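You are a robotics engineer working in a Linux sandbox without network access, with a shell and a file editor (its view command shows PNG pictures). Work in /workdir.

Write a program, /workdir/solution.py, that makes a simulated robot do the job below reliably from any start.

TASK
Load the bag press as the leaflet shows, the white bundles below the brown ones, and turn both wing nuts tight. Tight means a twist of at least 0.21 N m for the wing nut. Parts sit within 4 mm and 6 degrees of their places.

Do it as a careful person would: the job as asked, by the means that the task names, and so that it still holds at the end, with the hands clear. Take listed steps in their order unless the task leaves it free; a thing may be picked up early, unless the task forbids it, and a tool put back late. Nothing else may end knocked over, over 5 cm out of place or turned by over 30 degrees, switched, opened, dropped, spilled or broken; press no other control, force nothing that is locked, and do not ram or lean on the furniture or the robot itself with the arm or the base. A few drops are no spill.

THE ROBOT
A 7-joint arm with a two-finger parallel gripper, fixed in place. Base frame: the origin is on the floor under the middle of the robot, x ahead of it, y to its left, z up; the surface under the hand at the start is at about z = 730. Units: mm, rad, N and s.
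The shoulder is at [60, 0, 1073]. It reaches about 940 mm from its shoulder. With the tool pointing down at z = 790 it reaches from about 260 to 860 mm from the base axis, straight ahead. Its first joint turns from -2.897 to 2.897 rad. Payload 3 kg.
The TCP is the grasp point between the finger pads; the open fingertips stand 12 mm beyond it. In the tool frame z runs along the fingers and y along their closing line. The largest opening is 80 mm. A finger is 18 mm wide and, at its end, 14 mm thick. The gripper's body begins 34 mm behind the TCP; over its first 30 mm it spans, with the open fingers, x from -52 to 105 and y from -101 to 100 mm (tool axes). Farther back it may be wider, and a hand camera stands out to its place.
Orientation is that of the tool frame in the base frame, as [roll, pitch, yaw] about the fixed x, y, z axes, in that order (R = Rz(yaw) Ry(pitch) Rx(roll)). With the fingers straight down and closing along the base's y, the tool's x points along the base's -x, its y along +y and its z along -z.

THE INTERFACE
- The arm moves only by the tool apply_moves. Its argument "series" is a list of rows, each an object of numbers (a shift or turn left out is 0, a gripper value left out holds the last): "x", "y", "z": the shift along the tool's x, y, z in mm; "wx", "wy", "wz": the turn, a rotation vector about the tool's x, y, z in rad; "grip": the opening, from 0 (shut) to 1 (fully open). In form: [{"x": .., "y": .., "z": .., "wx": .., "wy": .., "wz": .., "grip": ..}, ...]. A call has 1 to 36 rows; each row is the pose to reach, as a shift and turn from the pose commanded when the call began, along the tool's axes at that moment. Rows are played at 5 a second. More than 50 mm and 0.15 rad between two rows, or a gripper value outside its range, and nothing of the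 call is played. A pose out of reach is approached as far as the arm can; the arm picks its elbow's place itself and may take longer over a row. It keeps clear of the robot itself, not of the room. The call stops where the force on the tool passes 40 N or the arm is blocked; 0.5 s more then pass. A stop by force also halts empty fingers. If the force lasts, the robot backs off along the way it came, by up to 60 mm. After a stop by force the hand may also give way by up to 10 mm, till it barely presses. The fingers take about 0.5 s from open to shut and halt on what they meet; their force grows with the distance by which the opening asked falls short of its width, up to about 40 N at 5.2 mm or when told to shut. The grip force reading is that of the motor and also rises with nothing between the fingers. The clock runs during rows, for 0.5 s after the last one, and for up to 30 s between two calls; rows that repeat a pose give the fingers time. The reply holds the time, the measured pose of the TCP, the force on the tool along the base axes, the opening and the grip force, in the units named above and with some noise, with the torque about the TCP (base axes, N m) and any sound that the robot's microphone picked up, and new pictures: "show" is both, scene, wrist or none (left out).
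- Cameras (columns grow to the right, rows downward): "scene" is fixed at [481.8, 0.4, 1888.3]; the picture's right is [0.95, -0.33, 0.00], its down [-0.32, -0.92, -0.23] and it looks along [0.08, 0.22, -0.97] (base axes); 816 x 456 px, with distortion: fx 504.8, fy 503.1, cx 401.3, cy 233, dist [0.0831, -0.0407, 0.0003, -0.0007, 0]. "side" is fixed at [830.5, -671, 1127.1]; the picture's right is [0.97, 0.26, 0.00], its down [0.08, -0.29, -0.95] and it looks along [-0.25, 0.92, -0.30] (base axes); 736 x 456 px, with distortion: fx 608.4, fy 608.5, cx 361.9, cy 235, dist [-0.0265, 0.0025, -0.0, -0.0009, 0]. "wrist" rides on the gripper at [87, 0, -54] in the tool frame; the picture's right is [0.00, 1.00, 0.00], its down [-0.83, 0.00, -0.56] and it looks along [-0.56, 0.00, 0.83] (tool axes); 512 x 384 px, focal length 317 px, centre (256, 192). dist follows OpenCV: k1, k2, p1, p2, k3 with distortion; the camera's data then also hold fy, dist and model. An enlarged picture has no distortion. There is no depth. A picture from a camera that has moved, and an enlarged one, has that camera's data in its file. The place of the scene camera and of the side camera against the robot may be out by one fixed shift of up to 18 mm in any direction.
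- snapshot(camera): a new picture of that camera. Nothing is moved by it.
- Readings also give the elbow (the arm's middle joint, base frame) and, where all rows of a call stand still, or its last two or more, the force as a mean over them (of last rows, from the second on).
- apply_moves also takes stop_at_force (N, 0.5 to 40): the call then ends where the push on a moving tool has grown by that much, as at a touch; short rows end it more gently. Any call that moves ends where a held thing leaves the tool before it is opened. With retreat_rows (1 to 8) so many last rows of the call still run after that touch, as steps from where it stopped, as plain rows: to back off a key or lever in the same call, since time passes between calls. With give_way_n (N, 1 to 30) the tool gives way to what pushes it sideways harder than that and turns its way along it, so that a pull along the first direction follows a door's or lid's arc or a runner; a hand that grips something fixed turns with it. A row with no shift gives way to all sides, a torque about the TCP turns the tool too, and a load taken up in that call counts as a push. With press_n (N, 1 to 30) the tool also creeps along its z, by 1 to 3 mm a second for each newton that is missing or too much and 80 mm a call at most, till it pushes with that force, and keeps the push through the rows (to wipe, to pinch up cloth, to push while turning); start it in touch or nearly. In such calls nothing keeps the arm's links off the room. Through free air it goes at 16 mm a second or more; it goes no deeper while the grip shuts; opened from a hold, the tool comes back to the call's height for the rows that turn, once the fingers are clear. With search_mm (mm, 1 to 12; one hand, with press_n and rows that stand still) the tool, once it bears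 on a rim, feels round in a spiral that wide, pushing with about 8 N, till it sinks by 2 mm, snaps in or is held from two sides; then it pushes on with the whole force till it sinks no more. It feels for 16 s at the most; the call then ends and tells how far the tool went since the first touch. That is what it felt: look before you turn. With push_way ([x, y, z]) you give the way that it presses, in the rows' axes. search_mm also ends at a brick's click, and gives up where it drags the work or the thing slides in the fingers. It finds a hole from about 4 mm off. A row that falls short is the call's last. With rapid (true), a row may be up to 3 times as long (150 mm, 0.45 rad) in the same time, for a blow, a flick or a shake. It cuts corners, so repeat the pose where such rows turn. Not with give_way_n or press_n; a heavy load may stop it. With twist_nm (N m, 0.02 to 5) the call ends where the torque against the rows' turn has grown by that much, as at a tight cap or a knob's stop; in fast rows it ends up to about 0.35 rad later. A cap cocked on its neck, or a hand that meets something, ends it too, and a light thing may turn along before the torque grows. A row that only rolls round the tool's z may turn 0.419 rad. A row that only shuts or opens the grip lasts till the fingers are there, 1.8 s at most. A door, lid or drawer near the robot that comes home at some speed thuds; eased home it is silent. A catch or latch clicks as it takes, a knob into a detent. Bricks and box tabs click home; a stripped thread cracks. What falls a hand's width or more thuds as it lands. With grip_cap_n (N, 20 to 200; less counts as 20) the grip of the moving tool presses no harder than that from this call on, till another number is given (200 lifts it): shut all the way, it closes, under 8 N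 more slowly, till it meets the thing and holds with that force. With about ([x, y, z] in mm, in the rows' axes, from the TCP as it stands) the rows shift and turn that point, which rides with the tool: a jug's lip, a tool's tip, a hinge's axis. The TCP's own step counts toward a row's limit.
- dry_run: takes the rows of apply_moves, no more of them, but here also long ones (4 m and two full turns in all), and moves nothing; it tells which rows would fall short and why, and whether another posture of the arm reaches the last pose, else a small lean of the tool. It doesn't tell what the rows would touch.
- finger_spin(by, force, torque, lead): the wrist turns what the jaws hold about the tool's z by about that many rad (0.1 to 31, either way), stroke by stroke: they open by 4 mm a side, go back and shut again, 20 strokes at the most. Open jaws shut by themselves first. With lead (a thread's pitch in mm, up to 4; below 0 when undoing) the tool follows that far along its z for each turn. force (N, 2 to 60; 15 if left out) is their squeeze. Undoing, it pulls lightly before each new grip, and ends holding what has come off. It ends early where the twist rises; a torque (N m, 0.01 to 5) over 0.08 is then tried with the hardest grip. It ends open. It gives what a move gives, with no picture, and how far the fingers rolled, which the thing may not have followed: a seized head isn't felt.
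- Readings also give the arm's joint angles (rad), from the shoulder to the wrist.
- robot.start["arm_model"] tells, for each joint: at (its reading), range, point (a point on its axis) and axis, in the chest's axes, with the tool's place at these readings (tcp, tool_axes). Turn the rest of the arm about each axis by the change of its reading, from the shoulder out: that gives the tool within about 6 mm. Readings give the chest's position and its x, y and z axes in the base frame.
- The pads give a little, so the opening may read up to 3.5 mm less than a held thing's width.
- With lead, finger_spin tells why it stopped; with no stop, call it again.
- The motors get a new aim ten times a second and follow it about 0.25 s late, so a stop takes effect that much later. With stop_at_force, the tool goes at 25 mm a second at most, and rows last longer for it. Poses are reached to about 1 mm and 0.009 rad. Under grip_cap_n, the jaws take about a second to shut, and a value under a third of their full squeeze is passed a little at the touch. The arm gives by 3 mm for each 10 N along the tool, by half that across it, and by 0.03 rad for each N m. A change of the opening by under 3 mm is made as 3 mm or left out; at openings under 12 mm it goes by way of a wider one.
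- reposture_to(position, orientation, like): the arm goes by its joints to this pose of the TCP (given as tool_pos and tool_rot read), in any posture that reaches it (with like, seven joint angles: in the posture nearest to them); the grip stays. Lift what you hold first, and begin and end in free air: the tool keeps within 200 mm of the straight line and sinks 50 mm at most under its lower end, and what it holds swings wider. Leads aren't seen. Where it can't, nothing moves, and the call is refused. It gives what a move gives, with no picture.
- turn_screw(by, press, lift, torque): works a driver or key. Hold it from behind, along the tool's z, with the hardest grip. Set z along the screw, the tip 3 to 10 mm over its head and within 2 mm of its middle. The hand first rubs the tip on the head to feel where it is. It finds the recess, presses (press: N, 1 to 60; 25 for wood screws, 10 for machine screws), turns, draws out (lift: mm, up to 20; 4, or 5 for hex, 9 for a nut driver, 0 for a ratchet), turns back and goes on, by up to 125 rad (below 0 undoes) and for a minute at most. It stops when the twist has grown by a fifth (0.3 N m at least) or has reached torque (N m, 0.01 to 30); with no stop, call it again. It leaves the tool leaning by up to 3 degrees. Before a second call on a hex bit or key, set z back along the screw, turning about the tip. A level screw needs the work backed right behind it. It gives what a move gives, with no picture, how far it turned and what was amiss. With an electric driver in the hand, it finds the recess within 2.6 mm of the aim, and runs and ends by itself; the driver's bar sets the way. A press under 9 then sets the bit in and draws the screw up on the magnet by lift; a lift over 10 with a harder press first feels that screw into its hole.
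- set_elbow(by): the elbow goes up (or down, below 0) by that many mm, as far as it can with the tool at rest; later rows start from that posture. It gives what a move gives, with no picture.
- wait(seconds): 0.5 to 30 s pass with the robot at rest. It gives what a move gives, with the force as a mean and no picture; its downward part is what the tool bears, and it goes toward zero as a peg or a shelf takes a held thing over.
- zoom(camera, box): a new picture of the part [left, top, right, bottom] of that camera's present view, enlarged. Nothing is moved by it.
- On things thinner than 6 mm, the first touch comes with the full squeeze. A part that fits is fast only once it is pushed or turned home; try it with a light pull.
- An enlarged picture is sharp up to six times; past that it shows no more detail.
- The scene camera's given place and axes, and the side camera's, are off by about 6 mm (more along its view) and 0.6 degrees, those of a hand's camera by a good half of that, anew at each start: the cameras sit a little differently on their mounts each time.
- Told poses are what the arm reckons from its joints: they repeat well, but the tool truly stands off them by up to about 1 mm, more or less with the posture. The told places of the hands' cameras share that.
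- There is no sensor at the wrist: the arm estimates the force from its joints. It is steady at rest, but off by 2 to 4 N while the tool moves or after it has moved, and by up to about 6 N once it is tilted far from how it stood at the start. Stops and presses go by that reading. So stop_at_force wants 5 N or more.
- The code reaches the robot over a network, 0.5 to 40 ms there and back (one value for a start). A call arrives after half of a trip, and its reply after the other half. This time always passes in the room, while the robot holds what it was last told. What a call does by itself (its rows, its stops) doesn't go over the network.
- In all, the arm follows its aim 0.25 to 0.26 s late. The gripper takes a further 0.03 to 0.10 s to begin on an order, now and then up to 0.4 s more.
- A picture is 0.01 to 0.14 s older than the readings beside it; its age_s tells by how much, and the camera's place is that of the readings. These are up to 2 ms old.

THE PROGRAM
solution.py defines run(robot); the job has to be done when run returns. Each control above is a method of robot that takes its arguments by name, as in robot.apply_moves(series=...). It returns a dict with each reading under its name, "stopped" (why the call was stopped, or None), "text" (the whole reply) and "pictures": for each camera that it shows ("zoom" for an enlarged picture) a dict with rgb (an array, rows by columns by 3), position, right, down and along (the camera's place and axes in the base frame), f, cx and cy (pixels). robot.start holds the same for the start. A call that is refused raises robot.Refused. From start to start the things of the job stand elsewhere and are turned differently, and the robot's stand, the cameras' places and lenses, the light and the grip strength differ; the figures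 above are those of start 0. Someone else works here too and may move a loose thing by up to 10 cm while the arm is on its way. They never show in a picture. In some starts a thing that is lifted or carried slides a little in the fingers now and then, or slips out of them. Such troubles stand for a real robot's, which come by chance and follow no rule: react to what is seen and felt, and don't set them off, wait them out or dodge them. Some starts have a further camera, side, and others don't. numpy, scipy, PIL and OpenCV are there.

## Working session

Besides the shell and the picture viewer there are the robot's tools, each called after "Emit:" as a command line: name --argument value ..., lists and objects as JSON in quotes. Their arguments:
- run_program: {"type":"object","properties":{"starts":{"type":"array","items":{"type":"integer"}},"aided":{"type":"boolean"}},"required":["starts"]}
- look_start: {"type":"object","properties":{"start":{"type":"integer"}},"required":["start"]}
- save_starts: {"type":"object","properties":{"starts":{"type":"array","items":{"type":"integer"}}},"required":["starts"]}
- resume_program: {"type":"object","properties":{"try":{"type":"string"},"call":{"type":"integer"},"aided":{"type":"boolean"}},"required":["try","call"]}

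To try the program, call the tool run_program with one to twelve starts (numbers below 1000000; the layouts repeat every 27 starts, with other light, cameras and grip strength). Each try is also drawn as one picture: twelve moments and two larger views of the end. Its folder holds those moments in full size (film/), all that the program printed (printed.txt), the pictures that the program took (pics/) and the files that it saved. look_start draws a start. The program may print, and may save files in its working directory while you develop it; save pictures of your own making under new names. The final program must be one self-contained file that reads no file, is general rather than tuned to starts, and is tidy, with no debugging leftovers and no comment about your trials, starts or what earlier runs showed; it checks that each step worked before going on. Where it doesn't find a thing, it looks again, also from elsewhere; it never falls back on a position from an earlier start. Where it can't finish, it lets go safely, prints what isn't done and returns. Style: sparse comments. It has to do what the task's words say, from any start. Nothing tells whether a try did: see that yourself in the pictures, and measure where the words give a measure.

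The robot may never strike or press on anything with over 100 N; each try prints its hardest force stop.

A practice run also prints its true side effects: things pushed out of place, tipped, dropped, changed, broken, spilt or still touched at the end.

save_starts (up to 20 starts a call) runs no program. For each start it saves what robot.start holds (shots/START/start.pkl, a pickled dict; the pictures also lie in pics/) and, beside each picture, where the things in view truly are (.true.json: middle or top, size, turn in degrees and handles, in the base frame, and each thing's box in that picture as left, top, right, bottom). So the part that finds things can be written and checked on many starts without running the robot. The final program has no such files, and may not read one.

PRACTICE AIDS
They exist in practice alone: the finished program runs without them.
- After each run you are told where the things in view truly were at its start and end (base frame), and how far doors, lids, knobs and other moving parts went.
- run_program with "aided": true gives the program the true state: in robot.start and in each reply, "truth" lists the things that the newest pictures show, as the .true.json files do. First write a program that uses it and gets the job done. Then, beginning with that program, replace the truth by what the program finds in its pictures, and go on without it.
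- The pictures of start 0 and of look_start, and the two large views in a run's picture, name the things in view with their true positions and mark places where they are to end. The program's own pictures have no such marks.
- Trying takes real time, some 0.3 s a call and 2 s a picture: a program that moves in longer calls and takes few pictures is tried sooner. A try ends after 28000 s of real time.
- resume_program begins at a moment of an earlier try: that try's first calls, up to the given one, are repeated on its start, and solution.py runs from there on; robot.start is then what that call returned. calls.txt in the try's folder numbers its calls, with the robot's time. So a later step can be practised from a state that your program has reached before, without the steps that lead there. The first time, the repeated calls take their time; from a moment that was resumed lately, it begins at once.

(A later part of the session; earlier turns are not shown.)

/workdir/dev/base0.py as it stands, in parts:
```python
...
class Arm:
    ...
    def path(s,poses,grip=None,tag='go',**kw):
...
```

View /workdir/runs/059_start1139/film.png

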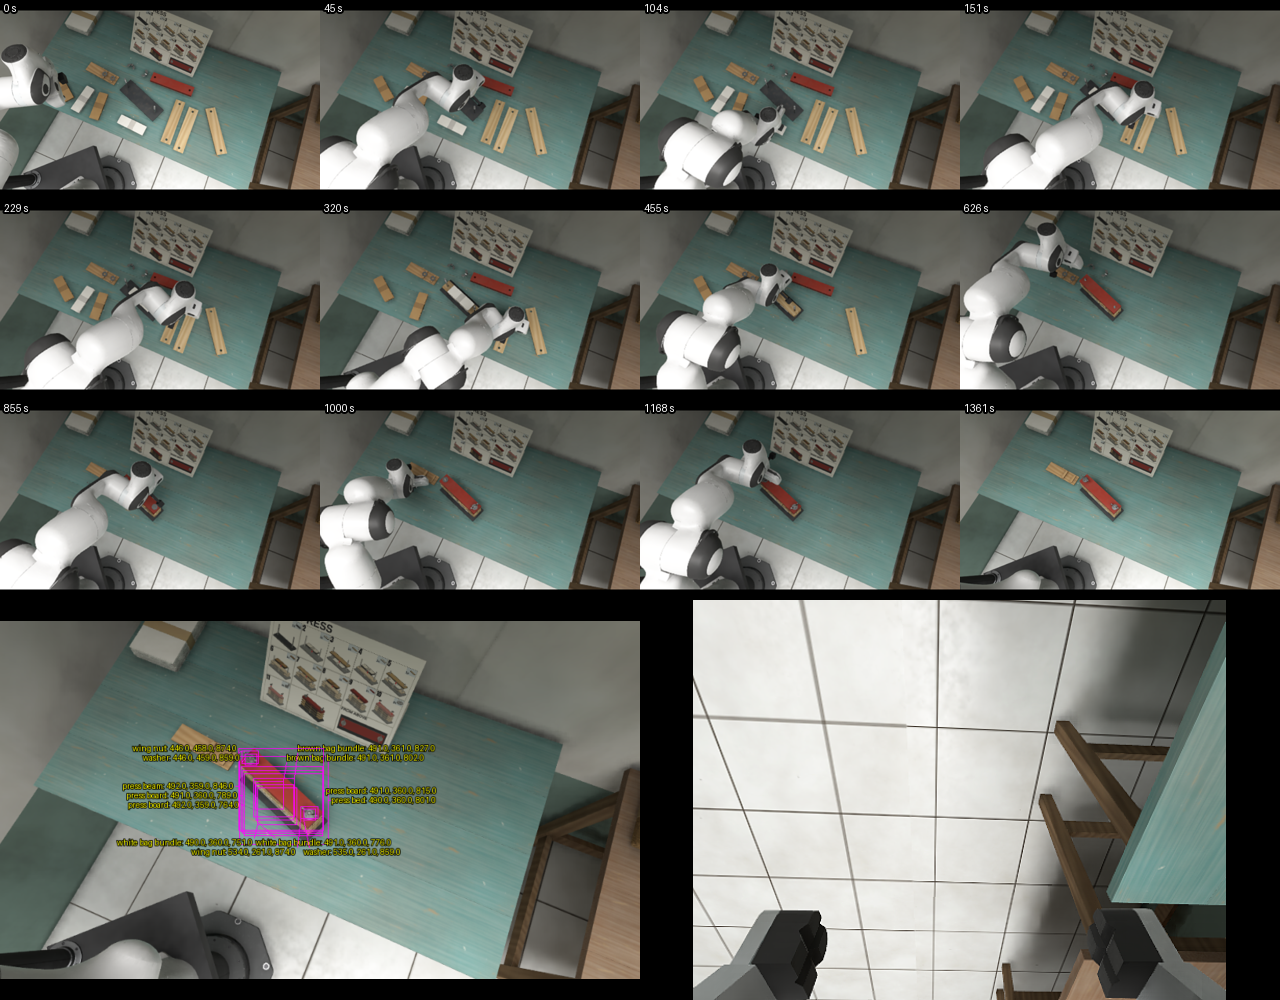

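```bash
cd /workdir && cmp solution.py runs/059_start1143/solution.py && echo same_as_tested; ls runs/059_start1139/pics | head -8; ls runs/059_start1139/pics | wc -l; cat runs/059_start1139/pics/$(ls runs/059_start1139/pics | grep json | sed -n 8p); echo; sed -n 1392,1700p solution.py
```

```text
same_as_tested
000_scene.json
000_scene.png
000_side.json
000_side.png
000_wrist.json
000_wrist.png
006_scene.json
006_scene.png
336
{"position": [619.9, 468.8, 1075.0], "right": [0.6536, -0.7568, -0.0013], "down": [-0.6267, -0.5421, 0.5597], "along": [-0.4243, -0.365, -0.8286], "f": 317.2, "cx": 256.0, "cy": 192.0, "age_s": 0.139}
# ---------------------------------------------------------------- moving and holding

class Hand:
    """held is posed in the tool frame."""

    def __init__(self, arm, plan, room):
        self.arm, self.plan, self.room = arm, plan, room
        self.held = self.grasp = None

    def rise(self, z=CARRY):
        arm = self.arm
        if arm.aim.p[2] < z - 2 and not arm.line(arm.aim.lifted_to(z)):
            self.check_hold()
            arm.move(arm.aim.lifted_to(z))
        self.check_hold()

    def load(self):
        return self.held.pose.place(skin_of(self.held.kind, 25)) if self.held else fingers(80)

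    def fly(self, goal, opening=None):
        """Goes to the goal, or to the carrying height over it."""
        self.rise()
        self.arm.travel(self.plan.route(goal.lifted_to(max(CARRY, goal.p[2])), self.load()), opening)
        self.check_hold()

    def holds(self):
        low, high = self.grasp.width
        return low < self.arm.opening < high

    def check_hold(self):
        if self.held and not self.holds():
            raise Trouble(f"the {self.held.kind} slipped out")

    def hover(self, grasp, gap):
        self.fly(grasp.tool, grasp.opening)
        self.arm.settle(grasp.tool.shifted(gap * UP))

    def take(self, thing, grasp):
        """From the hover over it."""
        arm = self.arm
        arm.lower(grasp.tool.p[2], 8)
        if arm.pose.p[2] > grasp.tool.p[2] + 1.8:
            tips = arm.pose.place([(0, side * (grasp.opening / 2 + 7), 12) for side in (-1, 1)])
            self.room.things += [Thing("snag", frame(*tip - 12 * UP, arm.pose.yaw)) for tip in tips]
            raise Trouble(f"the hand met something over the {thing.kind}")
        arm.grip(0, grip_cap_n=28 if "bundle" in thing.kind else 200)
        self.grasp = grasp
        if not self.holds():
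            arm.grip(grasp.opening)
            raise Trouble(f"the grip missed the {thing.kind}")
        self.room.forget(thing)
        self.held = grasp.holding(thing, arm.pose)

    def release(self):
        self.arm.grip(min(80, max(self.grasp.opening, self.arm.opening + 14)))
        held, self.held = self.held, None
        return Thing(held.kind, self.arm.pose @ held.pose)

    def set_down(self, tool):
        """A nut is kept low, as it would bounce far."""
        low = None
        if self.held.kind == "nut":
            self.rise(self.arm.aim.p[2] + HOP)
            low = self.plan.low_route(tool.shifted(HOP * UP), np.vstack([self.load(), fingers(50)]))
        if low:
            self.arm.travel(low)
        else:
            self.fly(tool)
        if self.arm.line(tool.shifted(30 * UP)) and self.holds():
            self.arm.lower(tool.p[2], 7, 16)
        self.check_hold()
        if self.arm.pose.p[2] > tool.p[2] + (15 if self.held.kind in COLOUR_OF else 6):
            self.room.add(Thing("metal", frame(*tool.p[:2], TABLE), 0.5))
            raise Trouble(f"something is in the way where the {self.held.kind} was to go")
        thing = self.release()
        self.room.add(thing)
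        self.rise()
        return thing

    def slide(self, shifts, depth):
        """Feels for a slab under the shut fingers, presses lightly on it and draws it along, slowly."""
        arm = self.arm
        if arm.lower(arm.aim.p[2] - depth, 6, depth):
            raise Trouble("the fingers found nothing to press on")
        stops = [arm.aim.lifted_to(arm.pose.p[2] - 3).shifted(shift) for shift in [0 * UP, *shifts]]
        arm.line(stops[0], 0.8, stop_at_force=20)
        arm.play([pose for a, b in zip(stops, stops[1:]) for pose in a.steps_to(b, 1.6)] + stops[-1:], stop_at_force=20)

    def drag(self, slab, tool, shifts):
        self.fly(tool, 0)
        self.arm.move(tool.shifted(22 * UP))
        self.slide(shifts, 29)
        slab.pose = slab.pose.shifted(at_height(self.arm.pose.p - tool.p, 0))
        self.rise()

    def shift_press(self, hold, opening, bed):
        """A push goes farther than the press is to go, as there is a gap to close and the arm gives."""
        arm, tool = self.arm, self.room.bed @ hold
        self.fly(tool, opening)
        arm.settle(tool.shifted(32 * UP))
        if arm.lower(tool.p[2], 8) and (not opening or 52 < arm.grip(0, grip_cap_n=200) < 59):
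            goal = bed @ hold
            arm.line(goal if opening else goal.shifted(14 * way(heading(goal.p - tool.p))), 2, stop_at_force=35)
            self.room.bed = bed
        if opening:
            arm.grip(opening)
        else:
            arm.line(tool)
        self.rise()

    def pull_down(self, tool, shift):
        """Draws a leaning slab off its prop, in stretches, since it sinks on the way."""
        self.fly(tool, 0)
        self.arm.move(tool.shifted(22 * UP))
        for _ in range(4):
            self.slide([shift / 4], 34)
            self.rise(self.arm.pose.p[2] + 5)
        self.rise()


# ---------------------------------------------------------------- looking

def outline_of(kind):
    return {"washer": washer_outline, "nut": nut_outline}.get(kind, lambda eye: slab_outline(kind, eye))


def stands(nut):
    return tilt_of(nut) < radians(25)


def lies_level(nut):
    """With both wing tips at one height."""
    return tilt_of(nut) > radians(78) and abs(nut.pose.R[2, 1]) < 0.15


class Eyes:
    def __init__(self, robot, hand):
        self.hand, self.arm, self.plan, self.room = hand, hand.arm, hand.plan, hand.room
        self.chain, self.wrist = self.arm.chain, self.plan.camera
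        self.scene = Camera(robot, "scene")
        first = View(robot.start["pictures"]["scene"])
        self.middle = first.on_level(first.middle, TABLE)
        self.table_tone = None
        self.skews = cycle((0, 0.4, -0.4))

    def park(self, other_side=False):
        """Takes the arm out of the scene camera's way."""
        middle = self.chain.azimuth(self.room.bed.p if self.room.bed else self.middle)
        side = -1 if (middle > 0) != other_side else 1
        azimuth = np.clip(middle + side * radians(82), -radians(105), radians(105))
        self.hand.fly(Pose(self.chain.polar(azimuth, 340, TABLE + 350), hand_at(azimuth + pi)), 80)

    def wanted(self):
        """How many of each slab lie about."""
        placed = [part.kind for part in self.room.press()]
        return {kind: (ORDER.count(kind) or 1) - placed.count(kind) for kind in COLOUR_OF}

    def likely(self, view):
        """Tells things that may be parts from what only looks like one. Small ones may have bounced far."""
        room = self.room

        def test(thing):
            on_table = room.area is None or room.inside(thing.pose.p) > (-100 if thing.kind in COLOUR_OF else -250)
            in_reach = 260 < self.chain.radius(thing.pose.p) < 960
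            stayed = thing.kind != "rest" or all(length(rest.pose.p - thing.pose.p) < 30 for rest in room.of("rest"))
            return on_table and in_reach and stayed and not room.hidden(middle_of(thing), view.pose.p)

        return test

    def read_scene(self, view):
        room, likely = self.room, self.likely(view)
        slabs = find_all_slabs(view, self.middle, 900, 3, self.wanted(), likely, 0.25)
        room.things = (find_leaflet(view, self.middle) or room.of("leaflet")) + slabs
        room.things += filter(likely, find_metal(view, self.middle, 900, 2, room.things + room.press()))

    def survey(self, other_side=False):
        self.park(other_side)
        view = self.scene.snapshot()
        self.read_scene(view)
        return view

    def slabs_in(self, view, middle):
        return find_all_slabs(view, middle, 330, 2, self.wanted(), self.likely(view), 0.5)

    def wide_view(self, point, angle, ahead):
        """Yields one, if there is a place to take it from."""
        for pose in islice(self.plan.viewpoints(point, [angle], ahead, TABLE + 290), 1):
            self.hand.fly(pose, 80)
            yield self.wrist.snapshot()

    def wide_views(self, point, turns):
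        """From about these headings, taken against the way from the robot to the point."""
        point = at_height(point, TABLE + STUD_HEIGHT + 25)
        return [view for turn in turns for view in self.wide_view(point, self.chain.azimuth(point) + turn, 90)]

    def note_things(self, view, point):
        room = self.room
        for slab in self.slabs_in(view, point):
            room.add(slab)
        metal = find_metal(view, point, 300, 1.25, room.things + room.press())
        for beam in (part for part in room.press() if part.kind == "beam"):
            on_top = find_metal(view, beam.pose.p, 150, 1.25, [], room.seat(0)[2])
            metal += [thing for thing in on_top if over(beam, thing.pose.p, 0)]
        studs = view.project([room.stud(-1), room.stud(1)])
        for thing in filter(self.likely(view), metal):
            apart = np.linalg.norm(studs - view.project(middle_of(thing)), axis=1).min() > 20
            if apart and clearance(middle_of(thing), room.of("washer", "nut")) > 8:
                room.add(thing)

    def look_around(self, point):
        for view in self.wide_views(point, [pi]):
            self.note_things(view, point)

    def look_beside_press(self, side):
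        """The side is a heading in the bed's frame."""
        point = self.room.bed.place(way(side) * [160, 70, 0] + 10 * UP)
        for view in self.wide_view(point, self.room.bed.yaw + side, 50):
            self.note_things(view, point)

    def get_bearings(self):
        """Finds the press and the parts, and calibrates both cameras on them."""
        room = self.room
        room.things, room.bed, room.area = [], None, None
        self.scene.base = self.wrist.base = self.wrist.mount = frame()
        for other_side in (False, True):
            scene = self.survey(other_side)
            if room.of("bed"):
                break
        else:
            raise Trouble("the press isn't to be found")
        seen = [thing for thing in room.things if thing.kind in COLOUR_OF]
        room.bed = rough = room.of("bed")[0].pose
        room.things = room.of("leaflet")
        views = self.calibrate()
        self.table_tone, room.home = views[0].table_tone(), room.bed
        pairs = [(rough.p, room.bed.p)]
        for view in views:
            for slab, old in product(self.slabs_in(view, room.bed.p), seen):
                if slab.kind == old.kind and length(slab.pose.p - room.bed.p - old.pose.p + rough.p) < 20:
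                    pairs.append((old.pose.p, slab.pose.p))
        self.register(scene, pairs)
        self.read_scene(self.scene.corrected(scene))
        room.mark_area(Plan(scene, room.bed.p, 1000, TABLE, 4), self.chain.shoulder)

    def register(self, view, pairs):
        """Shifts, turns and raises the scene camera so that it sees things where they were measured."""
        seen, measured = (np.array([complex(*p[:2]) for p in side]) for side in zip(*pairs))
        a, b = seen - seen.mean(), measured - measured.mean()
        gain = (np.vdot(a, b) + 1e4) / (np.vdot(a, a) + 1e4)
        eye, R = view.told.p, yawed(np.angle(gain))
        foot = measured.mean() + gain * (complex(*eye[:2]) - seen.mean())
        self.scene.base = Pose(np.array([foot.real, foot.imag, TABLE + abs(gain) * (eye[2] - TABLE)]) - R @ eye, R)

    def along_bed(self):
        """Both headings, the handier first."""
        bed = self.room.bed
        return sorted((bed.yaw, bed.yaw + pi), key=lambda angle: self.plan.roll_to(Pose(bed.p, hand_at(angle))))

    def calibrate(self):
        """Looks at the studs from far and near, and from opposite sides; gives two wide views of the bed."""
        arm, room, wrist = self.arm, self.room, self.wrist
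        wide, looks, offsets, skew = [], [], [], next(self.skews)

        def look(end):
            view = wrist.zoom(room.stud(end), 22)
            looks.append((end, view))
            offsets.append(view.told.p - (arm.pose @ wrist.eye).p)

        for angle in self.chain.azimuth(room.bed.p) + skew + np.array([pi, 0]):
            self.hand.fly(Pose(at_height(room.bed.p + 80 * way(angle), TABLE + 290), hand_at(angle)), 80)
            wide.append(wrist.snapshot())
            guesses = [room.bed] + [bed.pose for bed in find_slabs(wide[-1], "bed", room.bed.p, 300, 2, 1)]
            bed, share = max((refit_slab(wide[-1], "bed", guess) for guess in guesses), key=lambda pair: pair[1])
            if share < 0.35:
                raise Trouble("the press isn't where it seemed to be")
            room.bed = frame(*bed.p[:2], TABLE, room.bed.yaw + wrap(bed.yaw - room.bed.yaw, pi))
            for end in (-1, 1):
                look(end)
        self.adjust(looks, 16, 21)
        self.adjust(looks, 12, 12)
        for angle in np.add(self.along_bed(), skew):
            for end in (-1, 1):
                tip = room.stud(end)
                self.hand.fly(Pose(tip + 60 * UP - 45 * way(angle), hand_at(angle)))
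                look(end)
                arm.move(Pose(tip + 22 * UP, hand_at(angle)))
                look(end)
        wrist.base = frame(*-np.mean(offsets, axis=0))
        self.adjust(looks, 12, 15)
        self.adjust(looks, 6, 6)
        if self.adjust(looks, 3, 0) < 0.7:
            raise Trouble("the hand's camera couldn't be calibrated")
        return [wrist.corrected(view) for view in wide]

    def adjust(self, looks, reach, depth):
        """Fits the bed's pose and the camera's mount to the looks at the studs; gives the share that agree."""
        bed, wrist = self.room.bed, self.wrist
        sightings = []
        for end, view in looks:
            tip, share = fit_stud(wrist.corrected(view), self.room.stud(end), reach, depth)
            ray = view.pose.local(tip.p)
            if share > 0.52:
                sightings.append((wrist.base @ view.told, [end * STUD_X, 0, STUD_HEIGHT], ray[:2] / ray[2]))
        spread = np.array([30, 30, 0.7, 0.2, 4, 4, 8, 0.01, 0.01, 0.01])

        def poses(x):
            return bed.lifted_to(TABLE) @ frame(*x[:4]), frame().nudged(x[4:])

        def misses(x):
```

```bash
cd /workdir && cat dev/lg; dev/lg 058 'Trouble|slip|left' 170 | head -40; python3 - <<'E'
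import glob
for d in sorted(glob.glob('runs/05[89]_start*')):
    L=[l.split() for l in open(d+'/calls.txt')]
    print(d[5:], len(L), 'snapshots at', [int(float(l[1])) for l in L if l[3]=='snapshot'])
E
```

```text
#!/bin/bash
# lg RUN_START [pattern]
f=$(ls -d /workdir/runs/$1*/log.txt | head -1)
grep -v -e '^ *pic #' -e 'key joints' -e 'key mean' -e 'key stops so' -e 'reposture #' $f | sed 's/^ *//; s/ -> None//; s#/0.0/0.0>#>#g' | grep -E "${2:-.}" | cut -c1-${3:-170}
058_start1120 717 snapshots at [8, 31, 41, 95, 101, 129, 133, 142, 152, 172, 176, 184, 213, 218, 224, 235, 252, 256, 264, 292, 299, 312, 322, 339, 344, 352, 379, 386, 465, 477, 485, 501, 510, 554]
058_start1121 736 snapshots at [8, 29, 38, 97, 112, 134, 142, 171, 175, 184, 194, 214, 219, 228, 259, 263, 278, 288, 307, 313, 320, 347, 351, 355, 365, 379, 385, 393, 422, 427, 432, 443, 460, 464, 511]
058_start1122 759 snapshots at [8, 31, 39, 93, 101, 130, 134, 144, 153, 174, 177, 192, 217, 222, 230, 240, 259, 268, 272, 276, 302, 307, 312, 321, 332, 352, 357, 365, 396, 402, 408, 420, 435, 437, 495, 504, 531, 535, 543, 554, 567]
058_start1123 794 snapshots at [3, 25, 32, 89, 98, 129, 135, 149, 159, 180, 184, 213, 221, 247, 252, 261, 272, 289, 295, 304, 333, 337, 344, 354, 375, 380, 433, 437, 440, 449, 457, 465, 493, 495, 572, 588, 603, 610, 628]
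058_start1124 765 snapshots at [7, 30, 39, 90, 96, 124, 128, 134, 145, 164, 168, 174, 203, 208, 214, 224, 240, 245, 251, 281, 286, 295, 306, 323, 328, 358, 365, 390, 392, 405, 413, 429, 437, 485, 741]
058_start1125 688 snapshots at [6, 27, 34, 87, 92, 121, 124, 139, 149, 169, 173, 182, 211, 216, 221, 232, 246, 250, 257, 285, 290, 296, 307, 324, 330, 338, 367, 368, 408, 412, 419, 433, 477]
058_start1126 725 snapshots at [4, 24, 32, 84, 99, 128, 135, 144, 155, 176, 180, 189, 219, 226, 234, 246, 267, 272, 278, 307, 312, 337, 346, 356, 377, 380, 421, 429, 459, 461, 475, 483, 500, 539]
058_start1127 690 snapshots at [8, 31, 37, 92, 98, 124, 127, 134, 145, 165, 169, 177, 208, 214, 220, 232, 255, 259, 268, 297, 303, 331, 342, 353, 371, 377, 382, 412, 414, 421, 429, 446, 451, 501]
058_start1128 702 snapshots at [8, 31, 38, 95, 105, 133, 137, 144, 155, 171, 175, 183, 212, 217, 225, 236, 255, 258, 262, 285, 290, 329, 342, 352, 370, 376, 390, 414, 416, 430, 437, 454, 460, 501]
058_start1129 786 snapshots at [8, 30, 37, 89, 97, 126, 130, 144, 155, 174, 179, 189, 215, 219, 228, 239, 257, 262, 270, 295, 300, 308, 319, 337, 342, 351, 364, 369, 374, 376, 384, 403, 407, 413, 418, 432, 437, 445, 474, 476, 517, 522, 531, 545, 597]
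058_start1130 687 snapshots at [9, 32, 39, 95, 103, 133, 137, 144, 154, 174, 179, 187, 214, 220, 225, 236, 251, 255, 266, 294, 299, 307, 317, 334, 339, 348, 372, 374, 382, 390, 405, 409, 451]
058_start1131 873 snapshots at [10, 33, 43, 96, 105, 132, 135, 144, 154, 174, 178, 183, 213, 218, 226, 238, 257, 263, 271, 297, 302, 336, 345, 357, 374, 377, 388, 415, 417, 468, 475, 490, 494, 500, 505, 533, 537, 543, 555, 563, 575, 619, 700, 954, 987, 997, 1009]
059_start1132 779 snapshots at [9, 30, 38, 87, 97, 124, 130, 139, 149, 166, 171, 179, 209, 214, 245, 253, 263, 279, 284, 288, 300, 304, 308, 311, 317, 342, 348, 387, 395, 407, 421, 425, 431, 458, 461, 468, 476, 490, 495, 534]
059_start1133 719 snapshots at [7, 30, 38, 93, 102, 127, 131, 143, 152, 171, 176, 183, 193, 197, 203, 208, 237, 240, 248, 259, 278, 282, 288, 317, 321, 327, 337, 352, 359, 367, 396, 398, 456, 463, 471, 488, 536]
059_start1134 808 snapshots at [8, 29, 37, 88, 99, 125, 128, 134, 145, 166, 170, 180, 209, 214, 220, 230, 249, 254, 262, 289, 297, 312, 324, 331, 334, 336, 343, 356, 363, 384, 390, 396, 401, 424, 428, 431, 440, 452, 470, 475, 502, 517, 543, 547, 571, 575, 583, 599, 608, 647, 935]
059_start1135 768 snapshots at [2, 22, 30, 79, 88, 93, 97, 106, 136, 138, 147, 152, 158, 173, 188, 193, 197, 202, 228, 233, 239, 254, 263, 280, 287, 297, 301, 307, 313, 339, 341, 355, 374, 379, 390, 407, 411, 416, 442, 447, 462, 471, 488, 493, 496, 520, 522, 530, 538, 551, 555, 594]
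059_start1136 791 snapshots at [8, 30, 38, 89, 96, 123, 127, 135, 146, 163, 167, 176, 205, 210, 233, 242, 257, 262, 266, 281, 294, 300, 305, 347, 362, 373, 392, 396, 405, 430, 435, 443, 453, 471, 477, 484, 512, 513, 557, 565, 573, 590, 632, 733]
059_start1137 741 snapshots at [9, 29, 36, 87, 92, 123, 126, 136, 146, 167, 172, 183, 210, 213, 222, 233, 251, 256, 261, 289, 295, 302, 313, 333, 337, 390, 403, 432, 435, 443, 451, 469]
059_start1138 730 snapshots at [7, 27, 34, 90, 96, 124, 129, 144, 155, 174, 179, 183, 216, 221, 229, 239, 259, 264, 269, 295, 300, 308, 319, 338, 343, 350, 381, 383, 387, 395, 413, 418, 463, 658]
059_start1139 890 snapshots at [9, 32, 39, 93, 100, 130, 135, 144, 161, 166, 170, 174, 194, 200, 205, 215, 220, 225, 231, 240, 260, 266, 278, 307, 312, 317, 334, 338, 343, 348, 366, 370, 376, 384, 387, 393, 428, 437, 446, 463, 469, 476, 504, 509, 518, 528, 543, 548, 552, 580, 582, 586, 594, 610, 615, 647, 695, 763, 861]
059_start1140 748 snapshots at [9, 31, 39, 91, 100, 127, 132, 145, 154, 174, 179, 188, 218, 223, 232, 242, 261, 265, 273, 298, 303, 318, 328, 345, 349, 357, 384, 389, 414, 435, 440, 448, 465, 500]
059_start1141 802 snapshots at [4, 22, 30, 80, 90, 113, 118, 128, 138, 160, 165, 178, 209, 212, 218, 232, 238, 241, 244, 253, 264, 280, 284, 293, 323, 328, 354, 357, 379, 382, 400, 406, 422, 427, 438, 458, 463, 469, 495, 497, 524, 545, 553, 572, 579, 589, 606, 645]
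059_start1142 678 snapshots at [8, 29, 35, 84, 90, 119, 125, 136, 146, 168, 174, 183, 213, 218, 227, 237, 257, 261, 269, 298, 302, 311, 321, 339, 346, 353, 381, 384, 391, 399, 415, 420, 463]
059_start1143 823 snapshots at [7, 29, 36, 85, 94, 123, 127, 137, 148, 169, 173, 182, 212, 218, 226, 238, 257, 262, 270, 298, 304, 335, 344, 362, 369, 370, 371, 390, 396, 401, 407, 411, 415, 424, 442, 448, 454, 459, 477, 482, 488, 493, 496, 500, 505, 515, 533, 537, 545, 570, 572, 575, 584, 598, 602, 641, 714, 940]
```

```bash
cd /workdir && cat > tmp/sheet59.py <<'E'
import glob, os, sys, cv2, numpy as np
def sheet(name, spans):
    tiles=[]
    for start,t0,t1 in spans:
        d=f'runs/059_start{start}'
        calls=[l.split() for l in open(d+'/calls.txt')]
        snaps=[float(c[1]) for c in calls if c[3]=='snapshot']
        pics=sorted(p for p in glob.glob(d+'/pics/*.png') if 'zoom' not in p and not os.path.basename(p).startswith('000'))
        pics.sort(key=lambda p:int(os.path.basename(p).split('_')[0]))
        assert len(pics)==len(snaps),(len(pics),len(snaps))
        for t,p in zip(snaps,pics):
            if t0<=t<=t1+1:
                im=cv2.resize(cv2.imread(p),(240,180),interpolation=cv2.INTER_AREA)
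                cv2.putText(im,f'{start} {t:.0f}s',(3,14),0,0.5,(0,255,255),1)
                tiles.append(im)
    while len(tiles)%7: tiles.append(np.zeros((180,240,3),np.uint8))
    cv2.imwrite(name,np.vstack([np.hstack(tiles[i:i+7]) for i in range(0,len(tiles),7)]))
    print(name,len(tiles))
sheet('tmp/s59_a.png',[(1139,144,231),(1132,263,317),(1133,176,208),(1135,79,106),(1136,257,305)])
sheet('tmp/s59_b.png',[(1143,362,505),(1134,312,363),(1141,218,253)])
E
python3 tmp/sheet59.py
```

```text
tmp/s59_a.png 42
tmp/s59_b.png 42
```

View /workdir/tmp/s59_a.png

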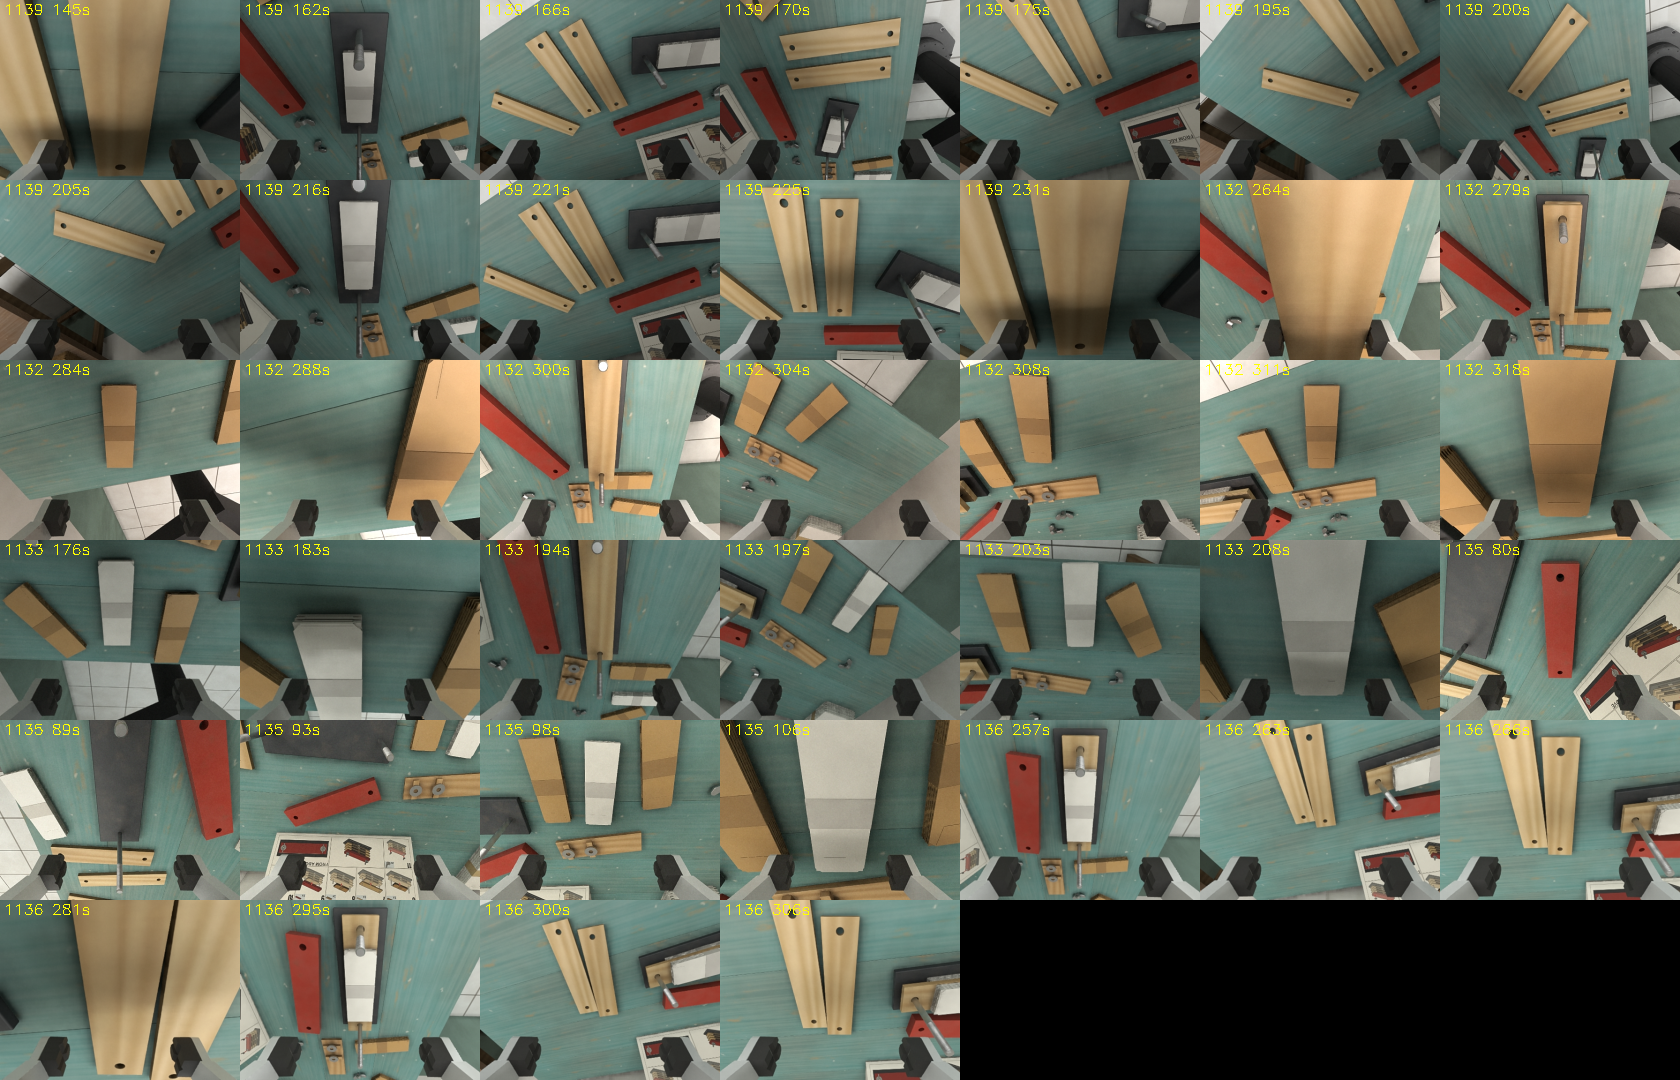

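View /workdir/tmp/s59_b.png

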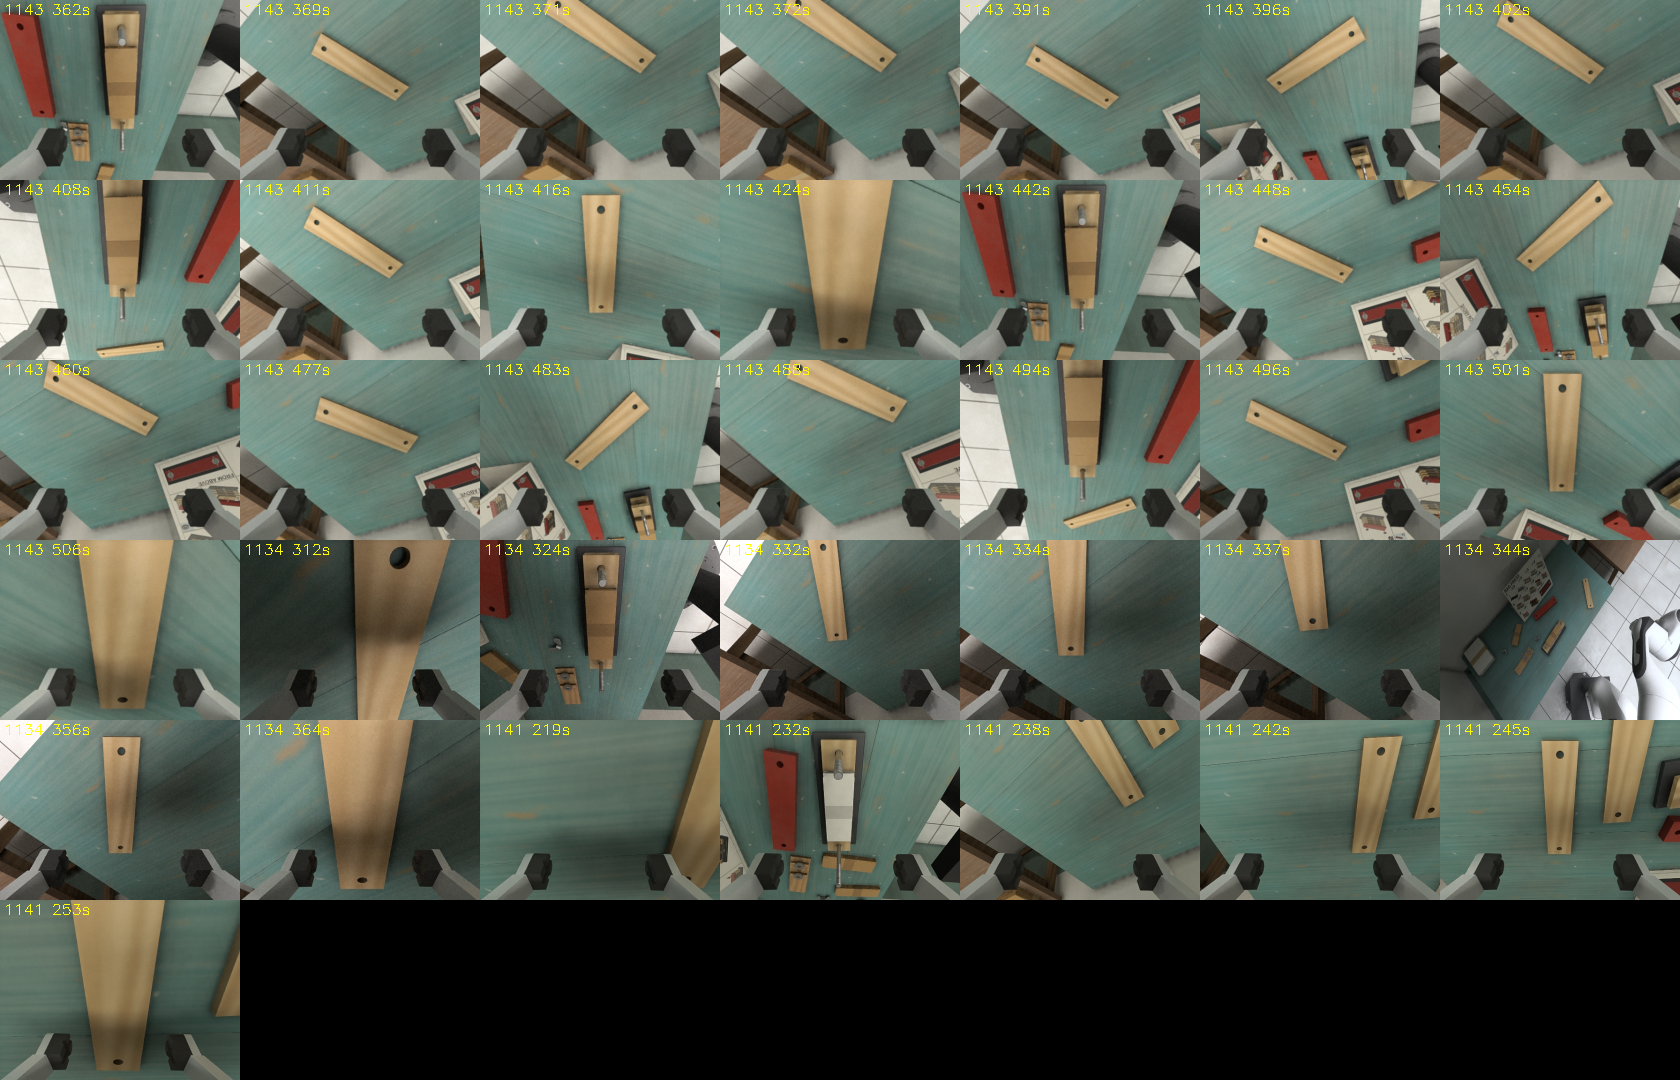

